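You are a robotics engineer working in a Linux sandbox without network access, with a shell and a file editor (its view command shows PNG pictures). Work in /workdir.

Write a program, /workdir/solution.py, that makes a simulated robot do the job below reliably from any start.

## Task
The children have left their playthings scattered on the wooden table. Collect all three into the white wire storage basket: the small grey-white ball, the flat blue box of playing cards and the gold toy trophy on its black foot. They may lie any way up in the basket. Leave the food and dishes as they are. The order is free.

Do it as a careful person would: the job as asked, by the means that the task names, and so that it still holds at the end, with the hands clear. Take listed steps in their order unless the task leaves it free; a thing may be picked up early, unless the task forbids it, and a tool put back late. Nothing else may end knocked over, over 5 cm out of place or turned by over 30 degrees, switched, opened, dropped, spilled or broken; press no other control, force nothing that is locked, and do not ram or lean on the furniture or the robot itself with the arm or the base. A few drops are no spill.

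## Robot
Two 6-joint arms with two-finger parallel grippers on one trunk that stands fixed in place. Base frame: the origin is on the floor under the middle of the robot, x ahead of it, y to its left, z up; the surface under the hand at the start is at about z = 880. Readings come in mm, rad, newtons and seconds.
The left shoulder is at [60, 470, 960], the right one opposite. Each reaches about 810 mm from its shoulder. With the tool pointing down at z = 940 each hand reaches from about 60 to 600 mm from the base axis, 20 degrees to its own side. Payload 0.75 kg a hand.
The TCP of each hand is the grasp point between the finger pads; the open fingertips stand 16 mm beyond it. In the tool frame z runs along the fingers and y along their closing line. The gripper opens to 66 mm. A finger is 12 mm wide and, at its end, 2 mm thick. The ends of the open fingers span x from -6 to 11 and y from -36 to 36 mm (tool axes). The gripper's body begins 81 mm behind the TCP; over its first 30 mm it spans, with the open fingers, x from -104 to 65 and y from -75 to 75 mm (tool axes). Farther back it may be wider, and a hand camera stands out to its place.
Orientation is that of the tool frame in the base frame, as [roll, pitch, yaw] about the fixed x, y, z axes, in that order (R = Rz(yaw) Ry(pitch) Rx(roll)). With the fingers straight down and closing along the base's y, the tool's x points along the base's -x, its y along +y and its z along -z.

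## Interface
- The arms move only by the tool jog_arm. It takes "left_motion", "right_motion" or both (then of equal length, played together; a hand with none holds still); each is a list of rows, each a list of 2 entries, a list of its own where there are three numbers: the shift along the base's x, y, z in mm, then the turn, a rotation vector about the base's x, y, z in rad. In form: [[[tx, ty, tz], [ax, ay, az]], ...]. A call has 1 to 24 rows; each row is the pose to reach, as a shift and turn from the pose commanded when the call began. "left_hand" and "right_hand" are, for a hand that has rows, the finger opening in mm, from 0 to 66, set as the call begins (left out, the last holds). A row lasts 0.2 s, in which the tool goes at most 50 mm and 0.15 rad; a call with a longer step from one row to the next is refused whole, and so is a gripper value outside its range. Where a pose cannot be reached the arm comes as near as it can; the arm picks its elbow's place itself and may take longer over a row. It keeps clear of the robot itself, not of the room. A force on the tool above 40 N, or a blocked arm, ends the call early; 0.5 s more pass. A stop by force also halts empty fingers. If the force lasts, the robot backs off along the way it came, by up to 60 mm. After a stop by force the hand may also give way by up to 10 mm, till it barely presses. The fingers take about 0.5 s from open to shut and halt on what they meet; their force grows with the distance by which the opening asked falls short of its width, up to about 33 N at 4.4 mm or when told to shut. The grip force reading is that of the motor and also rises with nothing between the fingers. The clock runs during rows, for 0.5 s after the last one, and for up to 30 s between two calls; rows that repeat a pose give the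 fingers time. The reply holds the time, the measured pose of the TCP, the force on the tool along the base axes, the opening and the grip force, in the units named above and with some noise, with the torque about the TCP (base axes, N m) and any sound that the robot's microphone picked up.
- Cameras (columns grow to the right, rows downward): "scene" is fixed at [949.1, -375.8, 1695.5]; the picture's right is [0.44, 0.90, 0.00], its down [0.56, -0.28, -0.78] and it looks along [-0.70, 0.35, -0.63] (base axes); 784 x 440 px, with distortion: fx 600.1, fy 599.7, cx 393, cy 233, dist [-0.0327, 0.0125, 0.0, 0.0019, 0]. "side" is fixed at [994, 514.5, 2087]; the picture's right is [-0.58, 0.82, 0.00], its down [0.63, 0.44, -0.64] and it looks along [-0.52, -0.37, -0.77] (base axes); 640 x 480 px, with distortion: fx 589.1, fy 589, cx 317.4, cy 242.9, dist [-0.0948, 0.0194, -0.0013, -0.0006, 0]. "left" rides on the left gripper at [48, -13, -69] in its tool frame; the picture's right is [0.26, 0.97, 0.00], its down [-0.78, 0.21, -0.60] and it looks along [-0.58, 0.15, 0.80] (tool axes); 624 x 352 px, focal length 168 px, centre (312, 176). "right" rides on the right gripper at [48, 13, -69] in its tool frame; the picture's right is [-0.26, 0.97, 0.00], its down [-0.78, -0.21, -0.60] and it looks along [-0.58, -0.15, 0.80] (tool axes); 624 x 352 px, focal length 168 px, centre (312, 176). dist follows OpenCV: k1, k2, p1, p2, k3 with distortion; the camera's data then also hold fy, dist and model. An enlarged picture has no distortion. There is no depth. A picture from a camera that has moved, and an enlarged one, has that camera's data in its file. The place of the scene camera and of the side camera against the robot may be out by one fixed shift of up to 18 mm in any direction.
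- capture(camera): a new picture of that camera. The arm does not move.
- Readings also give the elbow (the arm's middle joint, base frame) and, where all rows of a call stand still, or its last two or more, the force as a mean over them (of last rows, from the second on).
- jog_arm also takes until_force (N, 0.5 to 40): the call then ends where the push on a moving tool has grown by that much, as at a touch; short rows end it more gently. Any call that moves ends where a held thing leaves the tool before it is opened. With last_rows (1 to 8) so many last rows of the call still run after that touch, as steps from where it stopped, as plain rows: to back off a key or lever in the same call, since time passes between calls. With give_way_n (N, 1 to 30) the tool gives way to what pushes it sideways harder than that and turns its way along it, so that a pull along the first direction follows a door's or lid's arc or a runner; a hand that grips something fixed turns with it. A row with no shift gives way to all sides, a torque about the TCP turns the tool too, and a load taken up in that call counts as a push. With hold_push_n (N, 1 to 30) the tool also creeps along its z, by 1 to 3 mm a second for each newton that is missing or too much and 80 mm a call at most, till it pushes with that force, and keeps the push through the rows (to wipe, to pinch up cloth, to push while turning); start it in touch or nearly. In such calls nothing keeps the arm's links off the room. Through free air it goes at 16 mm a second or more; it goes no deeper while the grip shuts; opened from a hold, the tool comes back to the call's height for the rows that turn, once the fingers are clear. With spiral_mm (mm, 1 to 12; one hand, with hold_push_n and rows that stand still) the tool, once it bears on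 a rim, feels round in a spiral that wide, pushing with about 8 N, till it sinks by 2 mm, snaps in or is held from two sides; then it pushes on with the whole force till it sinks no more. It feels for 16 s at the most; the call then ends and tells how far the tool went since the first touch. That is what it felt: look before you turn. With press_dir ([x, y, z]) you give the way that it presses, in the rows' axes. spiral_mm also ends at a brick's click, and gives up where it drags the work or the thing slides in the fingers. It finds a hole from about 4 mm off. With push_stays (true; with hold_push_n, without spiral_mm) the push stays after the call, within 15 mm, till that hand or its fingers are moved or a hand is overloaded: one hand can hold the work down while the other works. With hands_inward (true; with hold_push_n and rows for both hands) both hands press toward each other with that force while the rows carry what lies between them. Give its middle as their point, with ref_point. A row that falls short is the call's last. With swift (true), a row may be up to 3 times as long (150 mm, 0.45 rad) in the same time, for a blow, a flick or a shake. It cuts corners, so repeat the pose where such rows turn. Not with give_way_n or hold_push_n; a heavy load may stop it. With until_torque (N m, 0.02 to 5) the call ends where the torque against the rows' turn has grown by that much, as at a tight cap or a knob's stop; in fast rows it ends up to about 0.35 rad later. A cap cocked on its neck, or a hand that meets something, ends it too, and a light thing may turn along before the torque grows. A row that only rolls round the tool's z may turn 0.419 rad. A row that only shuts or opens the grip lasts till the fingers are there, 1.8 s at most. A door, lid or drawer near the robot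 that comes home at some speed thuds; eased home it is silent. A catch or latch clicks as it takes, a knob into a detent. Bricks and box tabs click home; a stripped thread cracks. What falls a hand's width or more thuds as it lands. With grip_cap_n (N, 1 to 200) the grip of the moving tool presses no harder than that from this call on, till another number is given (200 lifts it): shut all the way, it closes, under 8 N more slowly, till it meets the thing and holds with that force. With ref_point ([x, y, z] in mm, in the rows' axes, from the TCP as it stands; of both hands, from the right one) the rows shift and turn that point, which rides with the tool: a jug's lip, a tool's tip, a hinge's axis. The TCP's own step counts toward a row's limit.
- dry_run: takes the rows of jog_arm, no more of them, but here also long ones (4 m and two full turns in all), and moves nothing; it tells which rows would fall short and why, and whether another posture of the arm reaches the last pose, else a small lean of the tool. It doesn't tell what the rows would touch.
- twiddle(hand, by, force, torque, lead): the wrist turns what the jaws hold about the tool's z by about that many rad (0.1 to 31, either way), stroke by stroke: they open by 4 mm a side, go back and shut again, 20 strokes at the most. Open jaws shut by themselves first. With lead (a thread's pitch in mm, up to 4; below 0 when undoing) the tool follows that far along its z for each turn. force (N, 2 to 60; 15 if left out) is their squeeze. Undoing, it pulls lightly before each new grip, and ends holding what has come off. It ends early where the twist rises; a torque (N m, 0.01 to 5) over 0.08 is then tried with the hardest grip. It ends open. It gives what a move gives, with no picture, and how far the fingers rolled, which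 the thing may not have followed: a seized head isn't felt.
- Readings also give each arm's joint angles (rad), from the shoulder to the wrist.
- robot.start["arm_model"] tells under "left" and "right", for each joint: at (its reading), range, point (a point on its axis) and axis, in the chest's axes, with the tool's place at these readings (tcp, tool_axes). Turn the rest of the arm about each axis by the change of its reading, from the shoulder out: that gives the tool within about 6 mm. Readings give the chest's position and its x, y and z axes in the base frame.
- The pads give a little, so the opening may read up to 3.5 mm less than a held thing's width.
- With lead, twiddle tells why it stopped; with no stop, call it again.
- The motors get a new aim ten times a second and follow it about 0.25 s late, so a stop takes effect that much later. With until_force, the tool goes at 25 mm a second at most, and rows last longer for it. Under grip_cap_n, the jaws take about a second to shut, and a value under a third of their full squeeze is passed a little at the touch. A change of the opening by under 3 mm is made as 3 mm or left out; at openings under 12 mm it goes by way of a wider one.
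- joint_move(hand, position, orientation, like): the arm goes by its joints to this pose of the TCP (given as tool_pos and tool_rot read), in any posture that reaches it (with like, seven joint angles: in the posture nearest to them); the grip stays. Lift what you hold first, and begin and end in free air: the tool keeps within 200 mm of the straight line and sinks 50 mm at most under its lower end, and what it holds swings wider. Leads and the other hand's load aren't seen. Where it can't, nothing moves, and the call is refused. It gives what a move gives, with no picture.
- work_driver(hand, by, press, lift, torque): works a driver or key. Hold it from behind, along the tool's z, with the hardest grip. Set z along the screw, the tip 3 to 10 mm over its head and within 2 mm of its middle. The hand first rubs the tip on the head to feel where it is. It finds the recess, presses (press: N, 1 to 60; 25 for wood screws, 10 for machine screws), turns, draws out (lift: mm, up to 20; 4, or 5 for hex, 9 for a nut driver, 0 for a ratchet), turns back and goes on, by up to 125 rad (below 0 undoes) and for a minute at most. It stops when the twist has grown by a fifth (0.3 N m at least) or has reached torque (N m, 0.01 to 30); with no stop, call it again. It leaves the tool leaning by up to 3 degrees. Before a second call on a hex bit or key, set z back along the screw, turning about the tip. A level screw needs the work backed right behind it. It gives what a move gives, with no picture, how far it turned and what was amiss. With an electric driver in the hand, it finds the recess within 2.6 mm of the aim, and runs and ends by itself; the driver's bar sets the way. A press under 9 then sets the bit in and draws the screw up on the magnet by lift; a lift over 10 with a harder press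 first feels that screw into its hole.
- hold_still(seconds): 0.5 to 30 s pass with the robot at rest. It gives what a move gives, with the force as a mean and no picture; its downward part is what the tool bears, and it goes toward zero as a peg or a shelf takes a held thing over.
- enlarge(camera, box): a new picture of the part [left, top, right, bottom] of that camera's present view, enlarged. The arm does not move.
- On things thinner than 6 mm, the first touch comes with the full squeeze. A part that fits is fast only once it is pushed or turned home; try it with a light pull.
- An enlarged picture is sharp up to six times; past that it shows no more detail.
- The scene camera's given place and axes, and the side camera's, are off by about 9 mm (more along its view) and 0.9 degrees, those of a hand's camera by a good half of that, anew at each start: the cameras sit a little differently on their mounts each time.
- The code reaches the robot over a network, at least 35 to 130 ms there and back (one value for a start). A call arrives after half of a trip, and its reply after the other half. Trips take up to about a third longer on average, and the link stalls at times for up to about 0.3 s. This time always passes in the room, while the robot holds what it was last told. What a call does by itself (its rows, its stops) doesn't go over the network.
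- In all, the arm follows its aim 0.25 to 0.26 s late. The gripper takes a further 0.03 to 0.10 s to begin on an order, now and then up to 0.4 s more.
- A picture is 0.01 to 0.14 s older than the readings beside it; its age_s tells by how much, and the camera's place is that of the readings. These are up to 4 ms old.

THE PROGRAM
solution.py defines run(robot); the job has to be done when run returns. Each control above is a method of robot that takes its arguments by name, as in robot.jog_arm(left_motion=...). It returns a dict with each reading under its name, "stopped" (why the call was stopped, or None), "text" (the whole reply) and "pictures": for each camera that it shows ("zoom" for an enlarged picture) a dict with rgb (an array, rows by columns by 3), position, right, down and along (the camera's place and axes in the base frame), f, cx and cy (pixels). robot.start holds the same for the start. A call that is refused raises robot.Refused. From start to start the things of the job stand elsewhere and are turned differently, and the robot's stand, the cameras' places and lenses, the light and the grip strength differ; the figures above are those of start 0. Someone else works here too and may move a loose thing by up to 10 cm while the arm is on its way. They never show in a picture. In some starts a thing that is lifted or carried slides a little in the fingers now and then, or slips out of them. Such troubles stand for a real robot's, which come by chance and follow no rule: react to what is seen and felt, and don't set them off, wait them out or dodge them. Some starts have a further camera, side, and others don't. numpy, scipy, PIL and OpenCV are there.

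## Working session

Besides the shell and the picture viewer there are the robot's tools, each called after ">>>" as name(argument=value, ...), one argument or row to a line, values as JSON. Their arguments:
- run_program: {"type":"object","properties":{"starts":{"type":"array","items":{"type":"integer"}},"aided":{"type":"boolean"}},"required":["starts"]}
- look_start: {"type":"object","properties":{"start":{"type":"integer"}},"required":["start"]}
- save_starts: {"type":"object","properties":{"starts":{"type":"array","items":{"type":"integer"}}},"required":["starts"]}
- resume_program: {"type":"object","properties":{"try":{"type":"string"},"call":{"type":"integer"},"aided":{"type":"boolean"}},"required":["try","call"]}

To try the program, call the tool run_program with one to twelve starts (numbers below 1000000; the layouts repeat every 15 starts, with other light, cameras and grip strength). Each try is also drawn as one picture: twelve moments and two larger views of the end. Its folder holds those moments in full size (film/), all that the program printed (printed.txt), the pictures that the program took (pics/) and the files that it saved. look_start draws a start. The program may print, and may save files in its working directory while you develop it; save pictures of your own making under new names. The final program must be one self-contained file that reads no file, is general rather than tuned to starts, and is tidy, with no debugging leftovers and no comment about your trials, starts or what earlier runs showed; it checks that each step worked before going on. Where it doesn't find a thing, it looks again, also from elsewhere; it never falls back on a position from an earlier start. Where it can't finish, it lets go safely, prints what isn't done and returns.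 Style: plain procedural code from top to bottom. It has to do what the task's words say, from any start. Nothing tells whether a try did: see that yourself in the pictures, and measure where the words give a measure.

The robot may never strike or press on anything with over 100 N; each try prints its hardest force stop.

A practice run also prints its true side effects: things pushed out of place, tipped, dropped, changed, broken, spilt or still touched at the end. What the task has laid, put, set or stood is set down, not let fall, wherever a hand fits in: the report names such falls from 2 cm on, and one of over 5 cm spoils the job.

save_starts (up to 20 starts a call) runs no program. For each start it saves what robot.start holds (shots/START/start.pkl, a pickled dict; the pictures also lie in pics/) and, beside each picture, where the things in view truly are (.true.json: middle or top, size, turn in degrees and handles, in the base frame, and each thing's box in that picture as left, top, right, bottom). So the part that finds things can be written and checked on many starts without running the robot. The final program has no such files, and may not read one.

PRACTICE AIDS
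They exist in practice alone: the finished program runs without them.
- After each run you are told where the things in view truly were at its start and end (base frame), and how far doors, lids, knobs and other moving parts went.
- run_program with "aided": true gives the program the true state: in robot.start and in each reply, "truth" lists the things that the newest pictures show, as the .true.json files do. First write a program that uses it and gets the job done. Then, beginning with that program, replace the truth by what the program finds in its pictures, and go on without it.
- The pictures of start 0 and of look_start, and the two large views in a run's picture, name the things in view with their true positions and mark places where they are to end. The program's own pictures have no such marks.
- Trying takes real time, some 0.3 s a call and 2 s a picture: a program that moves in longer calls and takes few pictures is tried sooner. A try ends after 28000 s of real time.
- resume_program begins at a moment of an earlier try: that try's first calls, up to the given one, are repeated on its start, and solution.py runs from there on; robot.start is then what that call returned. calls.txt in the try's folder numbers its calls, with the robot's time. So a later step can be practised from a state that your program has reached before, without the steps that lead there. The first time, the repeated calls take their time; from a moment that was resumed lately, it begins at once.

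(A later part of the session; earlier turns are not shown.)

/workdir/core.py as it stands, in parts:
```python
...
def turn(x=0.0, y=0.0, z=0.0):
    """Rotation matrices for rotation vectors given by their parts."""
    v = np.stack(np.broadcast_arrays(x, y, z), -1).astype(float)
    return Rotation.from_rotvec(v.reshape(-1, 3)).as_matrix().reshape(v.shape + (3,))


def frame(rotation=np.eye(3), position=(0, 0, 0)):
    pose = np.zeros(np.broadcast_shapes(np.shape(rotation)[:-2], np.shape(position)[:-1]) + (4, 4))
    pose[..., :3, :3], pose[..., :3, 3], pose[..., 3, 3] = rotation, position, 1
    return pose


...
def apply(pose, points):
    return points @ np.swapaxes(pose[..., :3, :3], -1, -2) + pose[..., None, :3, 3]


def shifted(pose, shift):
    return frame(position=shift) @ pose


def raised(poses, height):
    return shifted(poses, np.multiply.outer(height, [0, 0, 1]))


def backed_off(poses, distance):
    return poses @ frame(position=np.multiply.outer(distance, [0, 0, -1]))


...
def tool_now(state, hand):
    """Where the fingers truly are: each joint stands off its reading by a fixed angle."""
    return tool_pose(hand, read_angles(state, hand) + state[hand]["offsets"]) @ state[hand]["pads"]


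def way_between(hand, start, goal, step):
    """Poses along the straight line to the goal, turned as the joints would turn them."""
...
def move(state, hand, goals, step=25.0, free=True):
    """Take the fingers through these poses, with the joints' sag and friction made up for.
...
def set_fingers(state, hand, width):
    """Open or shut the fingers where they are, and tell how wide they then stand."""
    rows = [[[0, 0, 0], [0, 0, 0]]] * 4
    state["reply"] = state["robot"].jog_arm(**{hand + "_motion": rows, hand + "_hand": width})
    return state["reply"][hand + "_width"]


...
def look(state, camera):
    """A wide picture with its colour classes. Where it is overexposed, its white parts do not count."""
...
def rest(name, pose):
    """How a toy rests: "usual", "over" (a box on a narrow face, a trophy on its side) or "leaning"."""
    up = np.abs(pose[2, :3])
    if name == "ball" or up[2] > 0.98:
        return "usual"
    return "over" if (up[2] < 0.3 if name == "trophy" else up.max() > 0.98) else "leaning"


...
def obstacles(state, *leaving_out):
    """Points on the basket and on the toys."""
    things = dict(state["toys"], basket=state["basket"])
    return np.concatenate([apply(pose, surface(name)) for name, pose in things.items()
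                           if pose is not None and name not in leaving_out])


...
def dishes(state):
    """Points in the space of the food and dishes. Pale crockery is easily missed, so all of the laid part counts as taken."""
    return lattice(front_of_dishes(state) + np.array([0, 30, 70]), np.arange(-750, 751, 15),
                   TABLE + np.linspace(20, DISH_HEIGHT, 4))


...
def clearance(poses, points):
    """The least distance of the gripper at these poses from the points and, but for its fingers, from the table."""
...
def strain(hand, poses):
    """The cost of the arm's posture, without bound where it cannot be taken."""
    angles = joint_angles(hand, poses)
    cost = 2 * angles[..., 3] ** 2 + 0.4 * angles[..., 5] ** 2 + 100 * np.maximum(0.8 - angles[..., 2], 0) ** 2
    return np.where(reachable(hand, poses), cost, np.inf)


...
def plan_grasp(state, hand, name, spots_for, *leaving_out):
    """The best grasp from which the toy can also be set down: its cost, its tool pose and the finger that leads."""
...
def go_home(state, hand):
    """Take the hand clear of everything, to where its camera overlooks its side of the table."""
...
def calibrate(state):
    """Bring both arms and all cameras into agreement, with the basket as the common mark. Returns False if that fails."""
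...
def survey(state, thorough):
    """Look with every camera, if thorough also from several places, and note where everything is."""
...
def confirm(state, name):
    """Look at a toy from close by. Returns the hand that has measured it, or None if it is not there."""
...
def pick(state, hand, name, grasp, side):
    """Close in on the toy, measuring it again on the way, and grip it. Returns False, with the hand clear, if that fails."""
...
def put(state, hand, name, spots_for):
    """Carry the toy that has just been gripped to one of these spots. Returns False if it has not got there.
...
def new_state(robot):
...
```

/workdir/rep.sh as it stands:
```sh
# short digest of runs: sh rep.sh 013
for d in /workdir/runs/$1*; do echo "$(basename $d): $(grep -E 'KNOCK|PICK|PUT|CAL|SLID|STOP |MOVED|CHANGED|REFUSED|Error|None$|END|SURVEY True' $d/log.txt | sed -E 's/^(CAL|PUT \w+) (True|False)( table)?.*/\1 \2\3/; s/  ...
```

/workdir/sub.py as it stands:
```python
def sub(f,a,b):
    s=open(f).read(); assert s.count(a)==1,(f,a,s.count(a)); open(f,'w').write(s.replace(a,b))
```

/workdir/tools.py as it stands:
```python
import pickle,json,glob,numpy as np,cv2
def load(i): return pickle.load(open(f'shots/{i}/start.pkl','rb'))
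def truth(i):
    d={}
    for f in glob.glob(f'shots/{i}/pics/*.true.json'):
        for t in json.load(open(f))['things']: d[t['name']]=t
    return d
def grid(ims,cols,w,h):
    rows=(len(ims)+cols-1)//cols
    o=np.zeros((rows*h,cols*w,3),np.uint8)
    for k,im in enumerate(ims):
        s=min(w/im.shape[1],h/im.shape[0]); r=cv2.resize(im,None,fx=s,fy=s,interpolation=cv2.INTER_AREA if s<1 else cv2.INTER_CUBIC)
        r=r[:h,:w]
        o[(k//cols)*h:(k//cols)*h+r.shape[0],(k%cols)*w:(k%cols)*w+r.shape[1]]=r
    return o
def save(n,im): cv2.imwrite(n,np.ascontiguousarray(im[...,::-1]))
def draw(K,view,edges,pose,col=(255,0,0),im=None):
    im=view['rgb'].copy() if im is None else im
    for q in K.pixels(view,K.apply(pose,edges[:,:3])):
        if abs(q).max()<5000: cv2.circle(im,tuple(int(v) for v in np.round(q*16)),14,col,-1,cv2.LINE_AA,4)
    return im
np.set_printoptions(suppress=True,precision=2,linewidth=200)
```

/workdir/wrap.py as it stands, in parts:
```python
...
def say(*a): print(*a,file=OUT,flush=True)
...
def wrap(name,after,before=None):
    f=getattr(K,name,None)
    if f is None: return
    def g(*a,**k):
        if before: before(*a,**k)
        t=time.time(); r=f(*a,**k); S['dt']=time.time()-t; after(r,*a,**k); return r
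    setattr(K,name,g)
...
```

```bash
cd /workdir && sh rep.sh 023 | cut -c1-1200; sed -n '/PUT ball/,$p' runs/023_start120/log.txt | grep -v 'search [bt][ar]' | cut -c1-160 | head -64
```

```text
023_start1003: CAL;PICK trophy;MOVED 37 trophy [494, 313, 955] [483, 340, 1138];MOVED 38 trophy [483, 340, 1138] [434, 652, 1129];MOVED 39 trophy [434, 652, 1129] [426, 682, 958];MOVED 40 trophy [426, 682, 958] [433, 640, 910];KNOCKED [true [433, 640, 910] y-174 t90] 45;PICK ball;PUT ball;PICK box;PUT box;PICK trophy;MOVED 154 playing card box [401, 76, 896] [391, 69, 896];PUT trophy;END maxF 26; All three toys are in the basket.
023_start1006: CAL;PICK trophy;MOVED 37 trophy [382, 306, 955] [385, 306, 1142];MOVED 38 trophy [385, 306, 1142] [375, 419, 1129];MOVED 39 trophy [375, 419, 1129] [378, 465, 975];MOVED 40 trophy [378, 465, 975] [378, 465, 960];MOVED 41 trophy [378, 465, 960] [377, 511, 910];KNOCKED [true [377, 511, 910] y-178 t90] 46;PICK ball;PUT ball;PICK box;PUT box;PICK trophy;SLID trophy (381,476,1138 y93 t83 u0.13) [true [383, 475, 1140] y-173 t83];PUT trophy;END maxF 33; All three toys are in the basket.
023_start111: CAL;PICK trophy;MOVED 37 trophy [428, 215, 955] [409, 236, 1141];MOVED 38 trophy [409, 236, 1141] [405, 363, 1138];MOVED 39 trophy [405, 363, 1138] [434, 508, 1115];MOVED 40 trophy [434, 508, 1115] [432, 510, 962];MOVED 41 trophy [432, 510, 962] [406, 547, 910];KNOCKED [true [406, 547, 910] y-144 t90] 46;PICK ball;PUT ball;PICK box;PUT box;MOVED 131 trophy [406, 547, 910] [435, 546, 910];SLIDE trophy [true [435, 546, 910] y-158 t90];SLIDE trophy [true [428, 543, 910] y-158 t90];MOVED 163 trophy [428, 543, 910] [423, 556, 910];SLIDE trophy [true [423, 556, 910] y-158 t90];PICK trophy;PUT trophy;END maxF 36; All three toys are in the basket.
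023_start120: CAL;PICK trophy;STOP 35 stopped in row 6 (left hand): the held thing left the tool;KNOCKED [true [483, 335, 955] y-132 t0] 44;PICK ball;PUT ball;STOP 91 stopped in row 4 (left hand): the force on the tool passed its limit at 47 N (the readings are from after the stop);PICK box False;PICK box False;PICK box False;PICK box False;MOVED 158 playing card box [416, 398, 890] [443, 394, 913];MOVED 160 playing card box [444, 394, 912] [423, 398, 913];PICK box False;PICK trophy;PUT trophy;MOVED 215 playing card box [423, 398, 912] [404, 379, 912];MOVED 216 playing card box [404, 379, 912] [384, 382, 890];SLIDE box [true [384, 382, 890] y-9 t0];MOVED 231 playing card box [384, 382, 890] [357, 410, 890];SLIDE box [true [357, 410, 890] y-11 t0];END maxF 36; Not done: not seen in the basket: box
PUT ball True baske (390,-32,919 y36 t-2 u1.00) [true [390, -29, 917] y-160.0 t0]
  #77 r mv (280,-335,1235 y17 t19 u-0.95) e[ 0.6  3.  -8.2] F[  1.   2. -10.] w65.9  
SURVEY False
 search box 2.73 (380,404,890 y84 t-0 u1.00) [true [376, 403, 890] y-6.0 t0]
  #83 fit box q1.00 seen1.00 d[-0.   0.2 -0.5  1.4 -2.6 -3. ] (381,401,887 y84 t0 u1.00) [true [376, 403, 890] y-6.0 t0]
CONFIRM box left
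 plan_grasp left box () cost 4 (382,403,897 y-96 t10 u-0.98) -1 0.6s
  #85 fit box q1.00 seen1.00 d[-0.  -0.   0.1 -1.   0.1  0. ] (380,402,887 y84 t0 u1.00) [true [376, 403, 890] y-6.0 t0]
  #86 l mv (373,404,933 y-96 t10 u-0.97) e[-1.5  4.4  1.3] F[1. 0. 7.] w65.9  
  #87 fit box q1.00 seen1.00 d[-0.  -0.1 -0.1 -0.1  0.3  0.7] (380,402,888 y84 t0 u1.00) [true [376, 403, 890] y-6.0 t0]
   STOP 91 stopped in row 4 (left hand): the force on the tool passed its limit at 47 N (the readings are from after the stop); the commanded pose is now the me
  #91 l mv (389,403,897 y-96 t10 u-0.98) e[ 1.9 -2.2 17.1] F[ 2. -1.  4.] w65.9 STOPPED 
  #92 l mv (391,401,940 y-97 t11 u-0.98) e[ 0.8  5.3 -5.4] F[ 1.  0. -9.] w65.9  
  #93 l mv (384,422,1005 y-96 t10 u-0.98) e[ 0.7 -6.6 -0.3] F[ 1. -1. -9.] w65.9  
PICK box False
SURVEY False
 search box 2.82 (392,404,890 y84 t-0 u1.00) [true [387, 404, 890] y-6.0 t0]
  #100 fit box q1.00 seen1.00 d[ 0.   0.2 -0.4  0.2 -1.1 -2.9] (392,403,887 y84 t-0 u1.00) [true [387, 404, 890] y-6.0 t0]
CONFIRM box left
 plan_grasp left box () cost 6 (392,405,897 y-96 t10 u-0.98) -1 0.8s
  #102 fit box q1.00 seen1.00 d[ 0.  -0.1  0.  -1.  -1.   0.1] (391,402,887 y84 t-0 u1.00) [true [387, 404, 890] y-6.0 t0]
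  #103 l mv (384,405,933 y-96 t10 u-0.97) e[0.5 1.3 0.4] F[1. 0. 7.] w65.9  
  #104 fit box q1.00 seen1.00 d[-0.1 -0.   0.1 -0.   0.6  0.6] (391,403,888 y84 t0 u1.00) [true [387, 404, 890] y-6.0 t0]
  #106 l mv (399,404,897 y-96 t10 u-0.98) e[ 3.2 -2.2 16.5] F[-9.  2. 30.] w65.7  
  #107 l mv (403,402,939 y-97 t11 u-0.98) e[-2.7 -1.2 -2.6] F[ 1.  0. -9.] w65.9  
  #108 l mv (395,424,1005 y-96 t10 u-0.98) e[-1.1 -0.1  0.1] F[ 1. -1. -9.] w65.9  
PICK box False
SURVEY False
 search box 2.58 (404,404,890 y84 t-0 u1.00) [true [397, 402, 890] y-7.0 t0]
  #115 fit box q1.00 seen1.00 d[ 0.1  0.2 -1.5 -2.5 -4.1 -3.1] (401,400,887 y83 t-0 u1.00) [true [397, 402, 890] y-7.0 t0]
CONFIRM box left
 plan_grasp left box () cost 9 (402,402,897 y-97 t10 u-0.98) -1 1.3s
  #117 fit box q1.00 seen1.00 d[-0.  -0.   0.1 -0.5  0.4  0.2] (401,400,887 y83 t0 u1.00) [true [397, 402, 890] y-7.0 t0]
  #118 l mv (394,403,933 y-97 t10 u-0.97) e[-1.4  1.8  1.6] F[1. 1. 6.] w65.9  
  #119 fit box q1.00 seen1.00 d[-0.1 -0.1 -0.   0.3  0.4  1. ] (401,401,888 y83 t0 u1.00) [true [397, 402, 890] y-7.0 t0]
  #124 l mv (410,402,898 y-97 t10 u-0.98) e[ 2.3 -2.2 16.5] F[-8.  2. 28.] w65.7  
  #125 l mv (412,400,939 y-97 t11 u-0.98) e[-2.8 -1.3  0.7] F[ 0. -0. -9.] w65.9  
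  #126 l mv (405,421,1005 y-97 t10 u-0.98) e[ 0.2 -2.1  1.2] F[ 1. -1. -9.] w65.9  
PICK box False
SURVEY False
 search box 2.60 (412,400,890 y84 t-0 u1.00) [true [406, 400, 890] y-8.0 t0]
  #133 fit box q1.00 seen1.00 d[ 0.1  0.3 -2.  -0.8 -2.  -2.8] (411,398,887 y82 t-0 u1.00) [true [406, 400, 890] y-8.0 t0]
CONFIRM box left
 plan_grasp left box () cost 9 (412,404,897 y-98 t30 u-0.87) -1 1.7s
  #135 fit box q1.00 seen1.00 d[-0.2 -0.1 -0.  -0.3 -0.3  0.6] (411,398,888 y82 t0 u1.00) [true [406, 400, 890] y-8.0 t0]
  #136 l mv (405,405,933 y-98 t30 u-0.85) e[-0.2  0.2  0.8] F[1. 2. 6.] w65.9  
  #137 fit box q1.00 seen1.00 d[-0.2 -0.1  0.  -0.4  1.   0.7] (410,399,888 y82 t0 u1.00) [true [406, 400, 890] y-8.0 t0]
  #139 l mv (419,403,898 y-98 t30 u-0.86) e[ 1.5 -0.8 16.3] F[-17.   4.  26.] w65.7  
  #140 l mv (421,403,939 y-98 t31 u-0.86) e[-1.3 -1.4  1.3] F[ 0.  0. -9.] w65.9  
  #141 l mv (420,458,992 y-98 t30 u-0.87) e[ 0.9  0.4 -2.5] F[-14.  -4.  -4.] w65.9  
PICK box False
SURVEY False
 search box 2.50 (420,400,890 y84 t-0 u1.00) [true [416, 398, 890] y-9.0 t0]
  #149 fit box q1.00 seen1.00 d[-0.1  0.1 -2.9  0.6 -3.2 -2.8] (421,397,887 y81 t0 u1.00) [true [416, 398, 890] y-9.0 t0]
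CONFIRM box left
 plan_grasp left box () cost 20 (422,403,897 y-99 t30 u-0.86) -1 9.0s
  #152 fit box q1.00 seen1.00 d[-0.1 -0.1  0.1 -0.8 -1.1  0.6] (420,396,888 y81 t0 u1.00) [true [416, 398, 890] y-9.0 t0]
  #153 l mv (414,403,933 y-99 t30 u-0.85) e[-1.  -0.7 -0.9] F[2. 1. 6.] w65.9  
  #154 fit box q1.00 seen1.00 d[-0.2 -0.1  0.1 -0.   0.9  0.7] (420,397,889 y81 t0 u1.00) [true [416, 398, 890] y-9.0 t0]
   MOVED 158 playing card box [416.0, 398.0, 890.0] [443.0, 394.0, 913.0]
  #159 l mv (429,401,898 y-99 t30 u-0.86) e[-2.4 -0.6  0.2] F[-7. -1.  2.] w65.9  
   MOVED 160 playing card box [444.0, 394.0, 912.0] [423.0, 398.0, 913.0]
  #160 l fingers 0 -> 18.7 grip 32.6
  #161 l fingers 66 -> 65.7 grip 0.0
```

```bash
cd /workdir && cat > solution.py <<'E'
import cv2,numpy as np
def run(robot):
    print(robot.start['left_tool_pos'],robot.start['left_tool_rot'],robot.start['left_width'])
    a=robot.enlarge(camera='left',box=[192,110,432,245])['pictures']['zoom']['rgb']
    b=robot.capture(camera='left')['pictures']['left']['rgb']
    cv2.imwrite('z.png',np.vstack([cv2.resize(a,(936,528)),cv2.resize(b,(936,528))])[...,::-1])
E
python3 -c "
from tools import *
print(truth(0)['playing card box'])"
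```

```text
{'name': 'playing card box', 'centre': [376.0, 403.0, 890.0], 'size': [65.0, 90.0, 20.0], 'yaw': -6.0, 'tilt': 0, 'foot_top_z': [880.0, 900.0], 'box': [234, 83, 290, 136]}
```

>>> resume_program(
  try="023_start120",
  call=106,
  aided=true,
)

```text
start 120: the program ran to its end; ended at 180 s after 2 calls; force stops 1, the hardest at 47 N; side effects: playing card box is still touched; picture: runs/024_start120/film.png
truly, at the start (base frame, mm): dryer ball middle [342.0, -303.0, 911.0], turned 163.0 degrees; freezer basket middle [378.0, 46.0, 965.0], turned 6.0 degrees; playing card box middle [376.0, 403.0, 890.0], turned -6.0 degrees; trophy middle [481.0, 332.0, 955.0], turned -136.0 degrees; coffee cup middle [600.0, 390.0, 928.0], turned 90.0 degrees; kitchen scale tare button middle [604.0, -525.0, 899.0], slid to -0.0 (shut 0.0, open 2.0); table spoon middle [640.0, 480.0, 882.0], turned 95.0 degrees; red mug middle [598.0, 263.0, 926.0], turned -90.0 degrees
truly, at the end (base frame, mm): dryer ball middle [390.0, -29.0, 917.0], turned -160.0 degrees; freezer basket middle [378.0, 46.0, 965.0], turned 6.0 degrees; playing card box middle [399.0, 402.0, 897.0], turned -7.0 degrees; trophy middle [483.0, 335.0, 955.0], turned -132.0 degrees; coffee cup middle [600.0, 390.0, 928.0], turned 90.0 degrees; table spoon middle [640.0, 480.0, 882.0], turned 95.0 degrees; red mug middle [598.0, 263.0, 926.0], turned -90.0 degrees; used plate middle [640.0, 610.0, 891.0], turned 90.0 degrees; water pitcher middle [602.0, 109.0, 945.0], turned -90.0 degrees; slice of bread middle [751.0, 290.0, 887.0]
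truly, parts that move: kitchen scale tare button slides from 0 (shut) to 2 (open) mm: -0 at the start, -0 to -0 on the way, -0 at the end
[399.6, 398.1, 916.7] [3.127, 0.227, 1.461] 65.7
```

View /workdir/runs/024_start120/z.png

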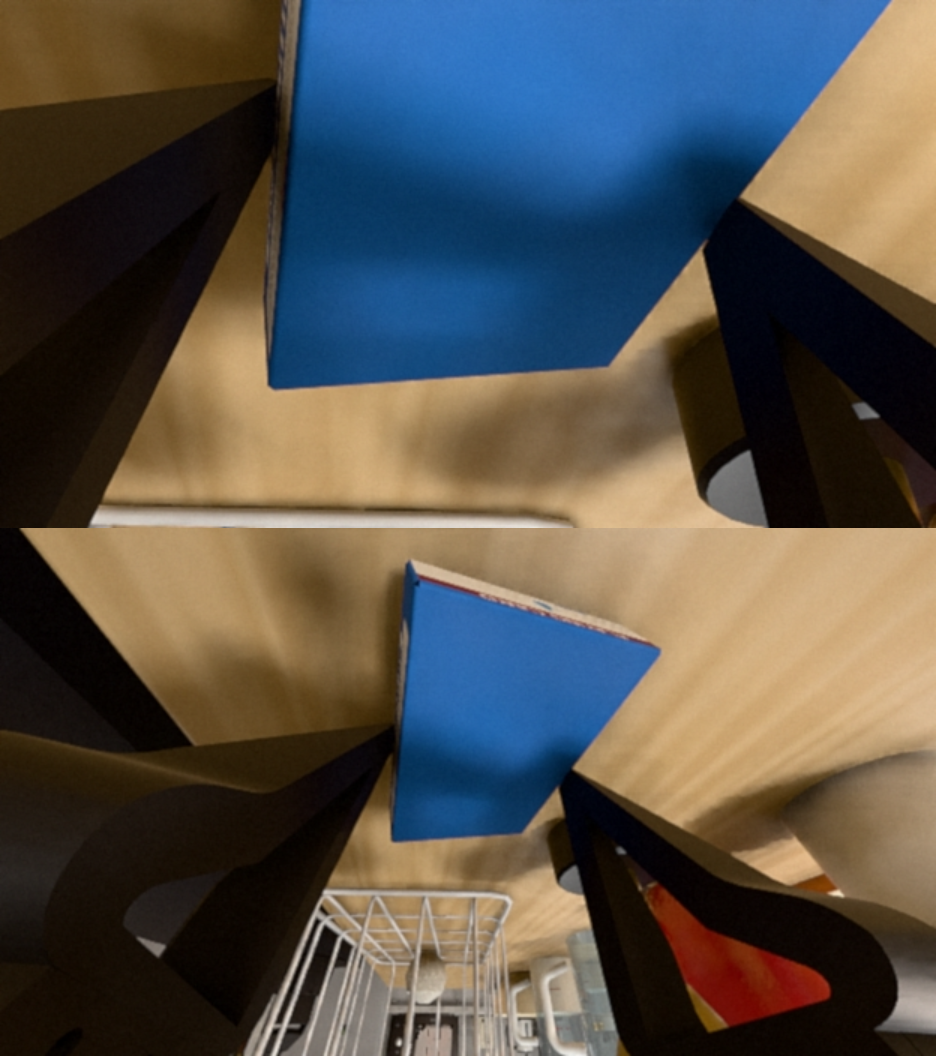

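```bash
cd /workdir && grep -h -A1 -B0 -E 'l mv .*89[6-9] ' runs/01[67]*/log.txt runs/02[023]*/log.txt | grep -B1 -E 'fingers 0 -> 6' | grep mv | cut -c1-100
```

```text
  #110 l mv (369,206,898 y-28 t30 u-0.86) e[-0.8  0.9 -0.9] F[ 2. -1.  8.] w66.0  
  #92 l mv (324,234,897 y-152 t0 u-1.00) e[ 0.2 -0.6 -1.4] F[ 1.  1. 14.] w65.2  
  #123 l mv (479,337,898 y-87 t20 u-0.94) e[ 0.4  0.2 -0.6] F[4. 0. 9.] w65.9  
  #80 l mv (363,477,899 y31 t20 u-0.94) e[ 1.  -1.3  0.6] F[ 0. -2.  7.] w66.0  
  #79 l mv (324,373,897 y-50 t30 u-0.87) e[ 0.4  0.2 -0.1] F[1. 2. 9.] w66.0  
  #68 l mv (379,436,896 y-73 t20 u-0.94) e[-0.1 -0.5  1. ] F[2. 2. 7.] w66.1  
  #108 l mv (363,338,898 y-87 t10 u-0.98) e[-0.2  1.5  0.1] F[3. 1. 6.] w65.9  
  #125 l mv (360,319,898 y92 t30 u-0.87) e[0.  0.5 0.8] F[ 2. -3.  7.] w66.1  
  #122 l mv (343,329,898 y-96 t20 u-0.94) e[ 0.3  1.  -1.2] F[ 2.  2. 10.] w65.7  
  #111 l mv (311,363,898 y-67 t30 u-0.86) e[-3.4  0.5  0.6] F[0. 3. 7.] w65.9  
  #107 l mv (354,396,898 y34 t10 u-0.98) e[-1.9 -0.9  0.5] F[ 0. -2.  7.] w65.9  
  #72 l mv (312,361,898 y-77 t20 u-0.94) e[ 0.  -0.6 -0.2] F[3. 2. 7.] w66.0  
  #85 l mv (363,477,898 y31 t20 u-0.94) e[-1.6  1.3  0.5] F[ 1. -0.  7.] w66.0  
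  #69 l mv (388,403,899 y-96 t10 u-0.98) e[-1.5  0.3  0.6] F[ 1. -1.  6.] w66.0  
  #118 l mv (367,205,898 y-28 t30 u-0.86) e[ 2.3  1.7 -0.5] F[1. 0. 6.] w66.1  
  #93 l mv (363,476,898 y31 t20 u-0.94) e[ 0.1 -1.5  0.8] F[ 1. -1.  6.] w66.0  
  #97 l mv (368,205,898 y-28 t30 u-0.86) e[ 2.1  1.3 -1.1] F[ 3. -2.  8.] w66.1  
  #93 l mv (345,330,898 y-89 t30 u-0.87) e[-3.6  1.9 -0.6] F[ 4.  3. 14.] w65.5  
```

```bash
cd /workdir && sed -n '/#161 l fingers/,$p' runs/023_start120/log.txt | grep -E 'box|slide' | cut -c1-160 | head -30; cat bulk.py
```

```text
PICK box False
 search box 0.91 (416,400,912 y72 t-0 u0.00) [true [423, 398, 912] y-9.0 t90]
 search box 1.40 (436,396,912 y84 t-0 u0.00) [true [423, 398, 912] y-9.0 t90]
  #209 fit box q1.00 seen1.00 d[-0.   0.  -2.6 -7.5 -0.4 -2.1] (429,396,910 y-75 t0 u-0.00) [true [423, 398, 912] y-9.0 t90]
CONFIRM box left
 plan_grasp left box () cost inf None None 21.8s
 plan_slide left box () cost 6 (429,396,959 y-15 t-0 u-1.00) [-41.6 -17.2   0. ] 0.0s
  #212 fit box q0.72 seen0.98 d[-0.1 -0.2 -0.2  0.4  0.9 -1.3] (429,397,909 y46 t0 u0.00) [true [423, 398, 912] y-9.0 t90]
   MOVED 215 playing card box [423.0, 398.0, 912.0] [404.0, 379.0, 912.0]
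   MOVED 216 playing card box [404.0, 379.0, 912.0] [384.0, 382.0, 890.0]
SLIDE box [true [384, 382, 890] y-9.0 t0]
 search box 3.06 (384,384,890 y84 t-0 u1.00) [true [384, 382, 890] y-9.0 t0]
  #225 fit box q1.00 seen1.00 d[ 0.   0.2 -3.2  4.4 -3.9 -2.7] (388,380,887 y81 t-0 u1.00) [true [384, 382, 890] y-9.0 t0]
CONFIRM box left
 plan_grasp left box () cost inf None None 20.7s
 plan_slide left box () cost 6 (388,380,913 y-15 t-0 u-1.00) [-31.8  31.8   0. ] 0.0s
  #228 fit box q0.99 seen0.92 d[-0.   0.   0.  -0.7  1.3  0.2] (388,381,888 y81 t0 u1.00) [true [384, 382, 890] y-9.0 t0]
   MOVED 231 playing card box [384.0, 382.0, 890.0] [357.0, 410.0, 890.0]
SLIDE box [true [357, 410, 890] y-11.0 t0]
 search box 2.93 (360,412,890 y84 t-0 u1.00) [true [357, 410, 890] y-11.0 t0]
import sys; sys.path.insert(0,'/workdir')
import wrap, pickle, numpy as np
from wrap import K,say
from numpy.linalg import inv,norm
def exp(robot,N=18):
    s=K.new_state(robot); K.calibrate(s); K.survey(s,False); rng=np.random.default_rng(3); h='left'; res=[]
    s['toys']['ball']=None; home=s['toys']['box'][:2,3].copy(); home[0]=max(home[0],385)
    K.plan_release=lambda *a:(0,None,None)
    for k in range(N):
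        t=wrap.TR['playing card box']
        if t['centre'][2]>893 or t['centre'][2]<880: say('BULK stop',t); break
        s['toys']['box']=K.frame(K.turn(z=np.radians(t['yaw']+90)),t['centre']); s['setbacks']=k+1
        _,g,side=K.plan_grasp(s,h,'box')
        if g is None: say('BULK none'); break
        c0=np.array(t['centre']); ok=K.pick(s,h,'box',g,side); t=wrap.TR['playing card box']; T=K.tool_now(s,h); w=s['reply']['left_width']
        say('BULK',k,ok,w,'tilt',round(np.degrees(np.arcsin(-g[2,0]))),'side',side,'moved',np.array(t['centre'])-c0,'t',t['tilt'],'call',wrap.S['p'].n)
        if ok and w>55:
            B=s['toys']['box']; best=None
            for _ in range(40):
                B2=K.frame(K.turn(z=rng.uniform(-1,1))@B[:3,:3],[*(home+rng.uniform(-15,15,2)),B[2,3]]); T2=B2@inv(B)@T
                if np.isfinite(K.strain(h,T2)) and K.clearance(K.way_between(h,K.raised(T,15),K.raised(T2,15),20),K.obstacles(s,'box'))>15: best=T2; break
            T2=T if best is None else best
            K.move(s,h,[K.raised(T,12),K.raised(T2,12),T2],14)
        K.set_fingers(s,h,66); K.move(s,h,[K.raised(K.tool_now(s,h),20),K.backed_off(K.raised(K.tool_now(s,h),20),90)],14); K.look(s,h)
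def go(robot): wrap.go(robot,exp)
```

```bash
cd /workdir && cat > bulk.py <<'E'
"""dev: repeated box grasps with several ways in"""
import sys; sys.path.insert(0,'/workdir')
import wrap, pickle, numpy as np
from wrap import K,say
from numpy.linalg import inv,norm
D=K.DEGREE
VAR={'A':[(11,4,30),(11,4,10),(11,-4,10),(0,-7,9),(0,-8,0)],
     'F':[(10,4,30),(10,4,12.5),(10,-4,12.5),(2,-7,12.5),(0,-8,0)],
     'C':[(11,4,30),(11,4,10),(11,-3,10),(4,-5,13.5),(4,-7,8),(0,-7.5,0)]}
CUR=['A']; orig=K.way_in
def way_in(name,thing,grasp,side):
    if name!='box' or K.rest(name,thing)!='usual': return orig(name,thing,grasp,side)
    outward=side*grasp[:3,1]; tip=K.apply(grasp,np.array([[0,33*side,16]]))[0]
    return np.array([K.shifted(K.frame(K.turn(*(r*D*np.cross([0,0,1],outward))))@K.shifted(grasp,-tip),tip+out*outward+[0,0,up]) for r,out,up in VAR[CUR[0]]])
def exp(robot,N=24,OPEN=65.6,names='AFC'):
    K.way_in=way_in
    s=K.new_state(robot); K.calibrate(s); K.survey(s,False); rng=np.random.default_rng(int(abs(s['basket'][1,3])*100)); h='left'
    K.confirm(s,'trophy'); _,g,side=K.plan_grasp(s,h,'trophy',K.basket_spots)
    if K.pick(s,h,'trophy',g,side): K.put(s,h,'trophy',K.basket_spots)
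    K.go_home(s,h); K.survey(s,False)
    K.plan_release=lambda *a:(0,None,None); y0=s['basket'][1,3]
    for k in range(N):
        K.look(s,h); t=wrap.TR['playing card box']; CUR[0]=names[k%len(names)]; s['setbacks']=k+1
        flat=t['tilt']<10
        if flat: s['toys']['box']=K.frame(K.turn(z=np.radians(t['yaw']+90)),t['centre'])
        else:
            K.go_home(s,h); K.survey(s,False)
            if s['toys']['box'] is None or not K.confirm(s,'box'): say('BULK lost',t); break
        _,g,side=K.plan_grasp(s,h,'box',K.basket_spots)
        if g is None: say('BULK none'); break
        if OPEN<66: K.set_fingers(s,h,55); w0=K.set_fingers(s,h,OPEN)
        else: w0=s['reply']['left_width']
        c0=np.array(t['centre']); ok=K.pick(s,h,'box',g,side); K.look(s,h); t=wrap.TR['playing card box']; T=K.tool_now(s,h); w=s['reply']['left_width']
        say('BULK',CUR[0] if flat else 'stand',ok,'moved',round(norm((np.array(t['centre'])-c0)[:2])),'t',t['tilt'],'w',w0,w,'tilt',round(np.degrees(np.arcsin(-g[2,0]))),'side',side,'call',wrap.S['p'].n)
        if ok:
            B=s['toys']['box']; T2=T
            for _ in range(200):
                R=K.turn(z=rng.uniform(-1.5,1.5))@(np.eye(3) if flat else K.turn(*(rng.choice([-.55,.55])*np.cross([0,0,1],B[:3,2]))))
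                B2=K.frame(R@B[:3,:3],[rng.uniform(s['basket'][0,3]-40,s['basket'][0,3]+50),y0+rng.uniform(290,480),B[2,3]]); T3=B2@inv(B)@T
                if np.isfinite(K.strain(h,np.array([T3,K.backed_off(T3,110)]))).all() and K.clearance(K.way_between(h,K.raised(T,15),K.raised(T3,15),20),np.r_[K.obstacles(s,'box'),K.dishes(s)])>15: T2=T3; break
            K.move(s,h,[K.raised(T,15),K.raised(T2,15),T2],20)
            K.set_fingers(s,h,66); K.move(s,h,[K.raised(K.tool_now(s,h),20),K.backed_off(K.raised(K.tool_now(s,h),20),90)],20)
def go(robot,**k): wrap.go(robot,lambda r:exp(r,**k))
E
cat > brep.sh <<'E'
cat /workdir/runs/$1*/log.txt | grep BULK | awk '{k=$2; n[k]++; if($3=="True") ok[k]++; else if($5<3) hi[k]++; else if($7>20) fl[k]++; else ca[k]++} END{for(k in n) print k,n[k],"ok",ok[k]+0,"unmoved",hi[k]+0,"caught",ca[k]+0,"flip",fl[k]+0}'
for d in /workdir/runs/$1*; do echo $(basename $d) $(grep BULK $d/log.txt | awk '{printf "%s%s ",$2,($3=="True"?"":"!"$5)}'); done
E
printf "import sys; sys.path.insert(0,'/workdir')\nimport bulk\ndef run(robot): bulk.go(robot)\n" > solution.py
```

```text
(no output)
```

>>> run_program(
  starts=[120,1002,1003,1008],
  aided=true,
)

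```text
start 120: the program ran to its end; ended at 738 s after 455 calls; force stops 0; side effects: none; picture: runs/025_start120/film.png
truly, at the start (base frame, mm): dryer ball middle [342.0, -303.0, 911.0], turned 163.0 degrees; freezer basket middle [378.0, 46.0, 965.0], turned 6.0 degrees; playing card box middle [376.0, 403.0, 890.0], turned -6.0 degrees; trophy middle [481.0, 332.0, 955.0], turned -136.0 degrees; coffee cup middle [600.0, 390.0, 928.0], turned 90.0 degrees; kitchen scale tare button middle [604.0, -525.0, 899.0], slid to -0.0 (shut 0.0, open 2.0); table spoon middle [640.0, 480.0, 882.0], turned 95.0 degrees; red mug middle [598.0, 263.0, 926.0], turned -90.0 degrees
truly, at the end (base frame, mm): dryer ball middle [342.0, -303.0, 911.0], turned 163.0 degrees; freezer basket middle [378.0, 46.0, 965.0], turned 6.0 degrees; playing card box middle [368.0, 427.0, 890.0], turned 166.0 degrees; trophy middle [369.0, 136.0, 961.0], turned 157.0 degrees; coffee cup middle [600.0, 390.0, 928.0], turned 90.0 degrees; red mug middle [598.0, 263.0, 926.0], turned -90.0 degrees; table spoon middle [640.0, 480.0, 882.0], turned 95.0 degrees; used plate middle [640.0, 610.0, 891.0], turned 90.0 degrees; water pitcher middle [602.0, 109.0, 945.0], turned -90.0 degrees; slice of bread middle [751.0, 290.0, 887.0]
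truly, parts that move: kitchen scale tare button slides from 0 (shut) to 2 (open) mm: -0 at the start, -0 to -0 on the way, -0 at the end

start 1002: the program ran to its end; ended at 700 s after 441 calls; force stops 1, the hardest at 40 N; side effects: none; picture: runs/025_start1002/film.png
truly, at the start (base frame, mm): dryer ball middle [436.0, -297.0, 911.0], turned -100.0 degrees; freezer basket middle [455.0, 0.0, 965.0], turned -180.0 degrees; playing card box middle [388.0, 433.0, 890.0], turned 17.0 degrees; trophy middle [380.0, 317.0, 955.0], turned -172.0 degrees; coffee cup middle [650.0, 340.0, 928.0], turned 90.0 degrees
truly, at the end (base frame, mm): dryer ball middle [436.0, -297.0, 911.0], turned -100.0 degrees; freezer basket middle [455.0, 0.0, 965.0], turned 180.0 degrees; playing card box middle [471.0, 285.0, 890.0], turned -22.0 degrees; trophy middle [455.0, 101.0, 961.0], turned 158.0 degrees; coffee cup middle [650.0, 340.0, 928.0], turned 90.0 degrees; red mug middle [648.0, 213.0, 926.0], turned -90.0 degrees; table spoon middle [690.0, 430.0, 882.0], turned 95.0 degrees; water pitcher middle [652.0, 59.0, 945.0], turned -90.0 degrees; used plate middle [690.0, 560.0, 891.0], turned 90.0 degrees; slice of bread middle [801.0, 240.0, 887.0]

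start 1003: the program ran to its end; ended at 762 s after 451 calls; force stops 0; side effects: none; picture: runs/025_start1003/film.png
truly, at the start (base frame, mm): dryer ball middle [438.0, -217.0, 911.0], turned 42.0 degrees; freezer basket middle [405.0, 50.0, 965.0], turned -180.0 degrees; playing card box middle [367.0, 473.0, 890.0], turned 121.0 degrees; trophy middle [495.0, 314.0, 955.0], turned -172.0 degrees
truly, at the end (base frame, mm): dryer ball middle [438.0, -217.0, 911.0], turned 42.0 degrees; freezer basket middle [405.0, 50.0, 965.0], turned 180.0 degrees; playing card box middle [378.0, 522.0, 890.0], turned 20.0 degrees; trophy middle [404.0, 129.0, 961.0], turned -157.0 degrees; coffee cup middle [600.0, 390.0, 928.0], turned 90.0 degrees; table spoon middle [640.0, 480.0, 882.0], turned 95.0 degrees; used plate middle [640.0, 610.0, 891.0], turned 90.0 degrees; red mug middle [598.0, 263.0, 926.0], turned -90.0 degrees; table sponge middle [600.0, 800.0, 896.0]; slice of bread middle [751.0, 290.0, 887.0]
truly, parts that move: kitchen scale tare button slides from 0 (shut) to 2 (open) mm: -0 at the start, -0 to -0 on the way, -0 at the end

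start 1008: the program ran to its end; ended at 693 s after 447 calls; force stops 0; side effects: none; picture: runs/025_start1008/film.png
truly, at the start (base frame, mm): dryer ball middle [385.0, -481.0, 911.0], turned -27.0 degrees; freezer basket middle [374.0, -84.0, 965.0], turned -168.0 degrees; playing card box middle [314.0, 364.0, 890.0], turned 23.0 degrees; trophy middle [428.0, 340.0, 955.0], turned 45.0 degrees; coffee cup middle [600.0, 290.0, 928.0], turned 90.0 degrees; kitchen scale tare button middle [604.0, -625.0, 899.0], slid to -0.0 (shut 0.0, open 2.0); mixing bowl middle [630.0, -350.0, 918.0], turned 90.0 degrees; table spoon middle [640.0, 380.0, 882.0], turned 95.0 degrees; used plate middle [640.0, 510.0, 891.0], turned 90.0 degrees
truly, at the end (base frame, mm): dryer ball middle [385.0, -481.0, 911.0], turned -27.0 degrees; freezer basket middle [374.0, -84.0, 965.0], turned -168.0 degrees; playing card box middle [358.0, 365.0, 890.0], turned -48.0 degrees; trophy middle [355.0, 5.0, 961.0], turned -18.0 degrees; coffee cup middle [600.0, 290.0, 928.0], turned 90.0 degrees; table spoon middle [640.0, 380.0, 882.0], turned 95.0 degrees; red mug middle [598.0, 163.0, 926.0], turned -90.0 degrees; used plate middle [640.0, 510.0, 891.0], turned 90.0 degrees; water pitcher middle [602.0, 9.0, 945.0], turned -90.0 degrees
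truly, parts that move: kitchen scale tare button slides from 0 (shut) to 2 (open) mm: -0 at the start, -0 to -0 on the way, -0 at the end
```

```bash
cd /workdir; sh brep.sh 025; grep -h BULK runs/025*/log.txt | grep -E 'False|stand'; grep -h BULK runs/025*/log.txt | awk '{print $9}' | sort | uniq -c
```

```text
A 32 ok 30 unmoved 0 caught 2 flip 0
C 32 ok 31 unmoved 0 caught 1 flip 0
F 32 ok 32 unmoved 0 caught 0 flip 0
025_start1002 A F C A F C A F C A F C A!3 F C A F C A F C A F C!12
025_start1003 A F C A F C A F C A F C A F C A F C A F C A F C
025_start1008 A!61 F C A F C A F C A F C A F C A F C A F C A F C
025_start120 A F C A F C A F C A F C A F C A F C A F C A F C
BULK A False moved 3 t 0 w 66.0 66.0 tilt 20 side -1 call 263
BULK C False moved 12 t 0 w 66.0 66.0 tilt 20 side -1 call 441
BULK A False moved 61 t 0 w 66.0 66.0 tilt 10 side 1 call 74
     24 65.9
     72 66.0
```

```bash
cd /workdir && grep -B9 'BULK . False' runs/025_start1002/log.txt | cut -c1-150; python3 - <<'E'
from sub import sub
sub('bulk.py',"tip+out*outward+[0,0,up])","tip+out*outward+[0,0,up+DZ[0]*(up>0)])")
sub('bulk.py',"CUR=['A'];","CUR=['A']; DZ=[0];")
sub('bulk.py',"OPEN=65.6,names='AFC'","OPEN=66,names='FFFFFF',dzs=(-5,-3.5,-2,2,3.5,5)")
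sub('bulk.py',"s['setbacks']=k+1","s['setbacks']=k+1; DZ[0]=dzs[k%len(dzs)]")
sub('bulk.py',"say('BULK',CUR[0] if flat","say('BULK',CUR[0]+str(DZ[0]) if flat")
E
```

```text
  #253 l fingers 65.6 -> 66.0 grip 0.1
  #255 fit box q1.00 seen1.00 d[-0.3  0.2 -0.1  1.2  2.7 -2.7] (472,370,887 y52 t0 u1.00) [true [471, 367, 890] y-38.0 t0]
  #256 l mv (476,362,933 y52 t19 u-0.92) e[-0.3 -0.3 -1.6] F[ 2. -1.  7.] w66.0  
  #257 fit box q1.00 seen1.00 d[ 0.2 -0.1 -0.1 -0.  -0.5  0. ] (472,369,887 y52 t0 u1.00) [true [471, 367, 890] y-38.0 t0]
   STOP 260 stopped in row 8 (left hand): the force on the tool passed its limit at 40 N (the readings are from after the stop); the commanded pose is
  #260 l mv (463,371,897 y52 t20 u-0.94) e[ 4.3 -4.  18.9] F[-6.  2.  2.] w66.0 STOPPED 
  #261 l mv (468,367,941 y51 t21 u-0.93) e[ 2.1 -2.4 -2.8] F[-1.  1. -9.] w66.0  
  #262 l mv (445,334,1003 y52 t20 u-0.94) e[ 1.9  2.4 -0.1] F[-0. -0. -9.] w66.0  
PICK box False
BULK A False moved 3 t 0 w 66.0 66.0 tilt 20 side -1 call 263
--
  #430 fit box q1.00 seen1.00 d[ 0.2 -0.   0.   0.9  1.4 -3.1] (462,292,887 y68 t-0 u1.00) [true [461, 291, 890] y-22.0 t0]
  #431 l mv (456,299,933 y-112 t19 u-0.92) e[-3.5  3.2 -2.5] F[ 2. -0.  6.] w66.0  
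  #432 fit box q1.00 seen1.00 d[-0.2  0.1  0.   0.1 -0.8  0.7] (462,292,888 y68 t0 u1.00) [true [461, 291, 890] y-22.0 t0]
  #433 l mv (457,298,934 y-112 t20 u-0.92) e[-0.4  0.5 -2.2] F[ 4. -0.  5.] w66.0  
  #434 fit box q1.00 seen1.00 d[-0.1  0.  -0.1  0.2  0.3 -0. ] (462,292,888 y68 t0 u1.00) [true [461, 291, 890] y-22.0 t0]
  #438 l mv (471,293,897 y-112 t20 u-0.94) e[ 2.6 -2.2 16.1] F[-16.   6.  18.] w66.0  
  #439 l mv (473,291,939 y-112 t21 u-0.93) e[-1.1 -3.4 -3.7] F[-0. -0. -9.] w66.0  
  #440 l mv (477,330,1003 y-112 t20 u-0.94) e[ 1.  -2.9 -0.4] F[-0. -2. -8.] w66.0  
PICK box False
BULK C False moved 12 t 0 w 66.0 66.0 tilt 20 side -1 call 441
```

>>> run_program(
  starts=[120,1002,1018,1023],
  aided=true,
)

```text
start 120: the program ran to its end; ended at 645 s after 397 calls; force stops 0; side effects: none; picture: runs/026_start120/film.png
truly, at the start (base frame, mm): dryer ball middle [342.0, -303.0, 911.0], turned 163.0 degrees; freezer basket middle [378.0, 46.0, 965.0], turned 6.0 degrees; playing card box middle [376.0, 403.0, 890.0], turned -6.0 degrees; trophy middle [481.0, 332.0, 955.0], turned -136.0 degrees; coffee cup middle [600.0, 390.0, 928.0], turned 90.0 degrees; kitchen scale tare button middle [604.0, -525.0, 899.0], slid to -0.0 (shut 0.0, open 2.0); table spoon middle [640.0, 480.0, 882.0], turned 95.0 degrees; red mug middle [598.0, 263.0, 926.0], turned -90.0 degrees
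truly, at the end (base frame, mm): dryer ball middle [342.0, -303.0, 911.0], turned 163.0 degrees; freezer basket middle [378.0, 46.0, 965.0], turned 6.0 degrees; playing card box middle [372.0, 518.0, 890.0], turned -167.0 degrees; trophy middle [371.0, 123.0, 961.0], turned 173.0 degrees; table spoon middle [640.0, 480.0, 882.0], turned 95.0 degrees; coffee cup middle [600.0, 390.0, 928.0], turned 90.0 degrees; used plate middle [640.0, 610.0, 891.0], turned 90.0 degrees; table sponge middle [600.0, 800.0, 896.0]; red mug middle [598.0, 263.0, 926.0], turned -90.0 degrees
truly, parts that move: kitchen scale tare button slides from 0 (shut) to 2 (open) mm: -0 at the start, -0 to -0 on the way, -0 at the end

start 1002: the program ran to its end; ended at 602 s after 385 calls; force stops 0; side effects: none; picture: runs/026_start1002/film.png
truly, at the start (base frame, mm): dryer ball middle [436.0, -297.0, 911.0], turned -100.0 degrees; freezer basket middle [455.0, 0.0, 965.0], turned -180.0 degrees; playing card box middle [388.0, 433.0, 890.0], turned 17.0 degrees; trophy middle [380.0, 317.0, 955.0], turned -172.0 degrees; coffee cup middle [650.0, 340.0, 928.0], turned 90.0 degrees
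truly, at the end (base frame, mm): dryer ball middle [436.0, -297.0, 911.0], turned -100.0 degrees; freezer basket middle [455.0, 0.0, 965.0], turned 180.0 degrees; playing card box middle [465.0, 458.0, 890.0], turned -35.0 degrees; trophy middle [457.0, 99.0, 961.0], turned 158.0 degrees; coffee cup middle [650.0, 340.0, 928.0], turned 90.0 degrees; table spoon middle [690.0, 430.0, 882.0], turned 95.0 degrees; used plate middle [690.0, 560.0, 891.0], turned 90.0 degrees; red mug middle [648.0, 213.0, 926.0], turned -90.0 degrees; table sponge middle [650.0, 750.0, 896.0]; slice of bread middle [801.0, 240.0, 887.0]; water pitcher middle [652.0, 59.0, 945.0], turned -90.0 degrees; used bowl middle [880.0, 460.0, 906.0], turned 90.0 degrees

start 1018: the program ran to its end; ended at 624 s after 397 calls; force stops 0; side effects: none; picture: runs/026_start1018/film.png
truly, at the start (base frame, mm): dryer ball middle [438.0, -217.0, 911.0], turned 42.0 degrees; freezer basket middle [405.0, 50.0, 965.0], turned -180.0 degrees; playing card box middle [367.0, 473.0, 890.0], turned 121.0 degrees; trophy middle [495.0, 314.0, 955.0], turned -172.0 degrees; coffee cup middle [600.0, 390.0, 928.0], turned 90.0 degrees; table spoon middle [640.0, 480.0, 882.0], turned 95.0 degrees; red mug middle [598.0, 263.0, 926.0], turned -90.0 degrees
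truly, at the end (base frame, mm): dryer ball middle [438.0, -217.0, 911.0], turned 42.0 degrees; freezer basket middle [405.0, 50.0, 965.0], turned -180.0 degrees; playing card box middle [426.0, 399.0, 890.0], turned -176.0 degrees; trophy middle [404.0, 130.0, 961.0], turned -157.0 degrees; coffee cup middle [600.0, 390.0, 928.0], turned 90.0 degrees; table spoon middle [640.0, 480.0, 882.0], turned 95.0 degrees; red mug middle [598.0, 263.0, 926.0], turned -90.0 degrees; used plate middle [640.0, 610.0, 891.0], turned 90.0 degrees; slice of bread middle [751.0, 290.0, 887.0]; water pitcher middle [602.0, 109.0, 945.0], turned -90.0 degrees; table sponge middle [600.0, 800.0, 896.0]; used bowl middle [830.0, 510.0, 906.0], turned 90.0 degrees
truly, parts that move: kitchen scale tare button slides from 0 (shut) to 2 (open) mm: -0 at the start, -0 to -0 on the way, -0 at the end

start 1023: the program ran to its end; ended at 793 s after 518 calls; force stops 0; side effects: none; picture: runs/026_start1023/film.png
truly, at the start (base frame, mm): dryer ball middle [385.0, -481.0, 911.0], turned -27.0 degrees; freezer basket middle [374.0, -84.0, 965.0], turned -168.0 degrees; playing card box middle [314.0, 364.0, 890.0], turned 23.0 degrees; trophy middle [428.0, 340.0, 955.0], turned 45.0 degrees; coffee cup middle [600.0, 290.0, 928.0], turned 90.0 degrees; kitchen scale tare button middle [604.0, -625.0, 899.0], slid to -0.0 (shut 0.0, open 2.0); mixing bowl middle [630.0, -350.0, 918.0], turned 90.0 degrees; table spoon middle [640.0, 380.0, 882.0], turned 95.0 degrees; used plate middle [640.0, 510.0, 891.0], turned 90.0 degrees
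truly, at the end (base frame, mm): dryer ball middle [385.0, -481.0, 911.0], turned -27.0 degrees; freezer basket middle [374.0, -84.0, 965.0], turned -168.0 degrees; playing card box middle [358.0, 203.0, 890.0], turned -134.0 degrees; trophy middle [436.0, 336.0, 955.0], turned 49.0 degrees; coffee cup middle [600.0, 290.0, 928.0], turned 90.0 degrees; red mug middle [598.0, 163.0, 926.0], turned -90.0 degrees; table spoon middle [640.0, 380.0, 882.0], turned 95.0 degrees; water pitcher middle [602.0, 9.0, 945.0], turned -90.0 degrees; used plate middle [640.0, 510.0, 891.0], turned 90.0 degrees
truly, parts that move: kitchen scale tare button slides from 0 (shut) to 2 (open) mm: -0 at the start, -0 to -0 on the way, -0 at the end
```

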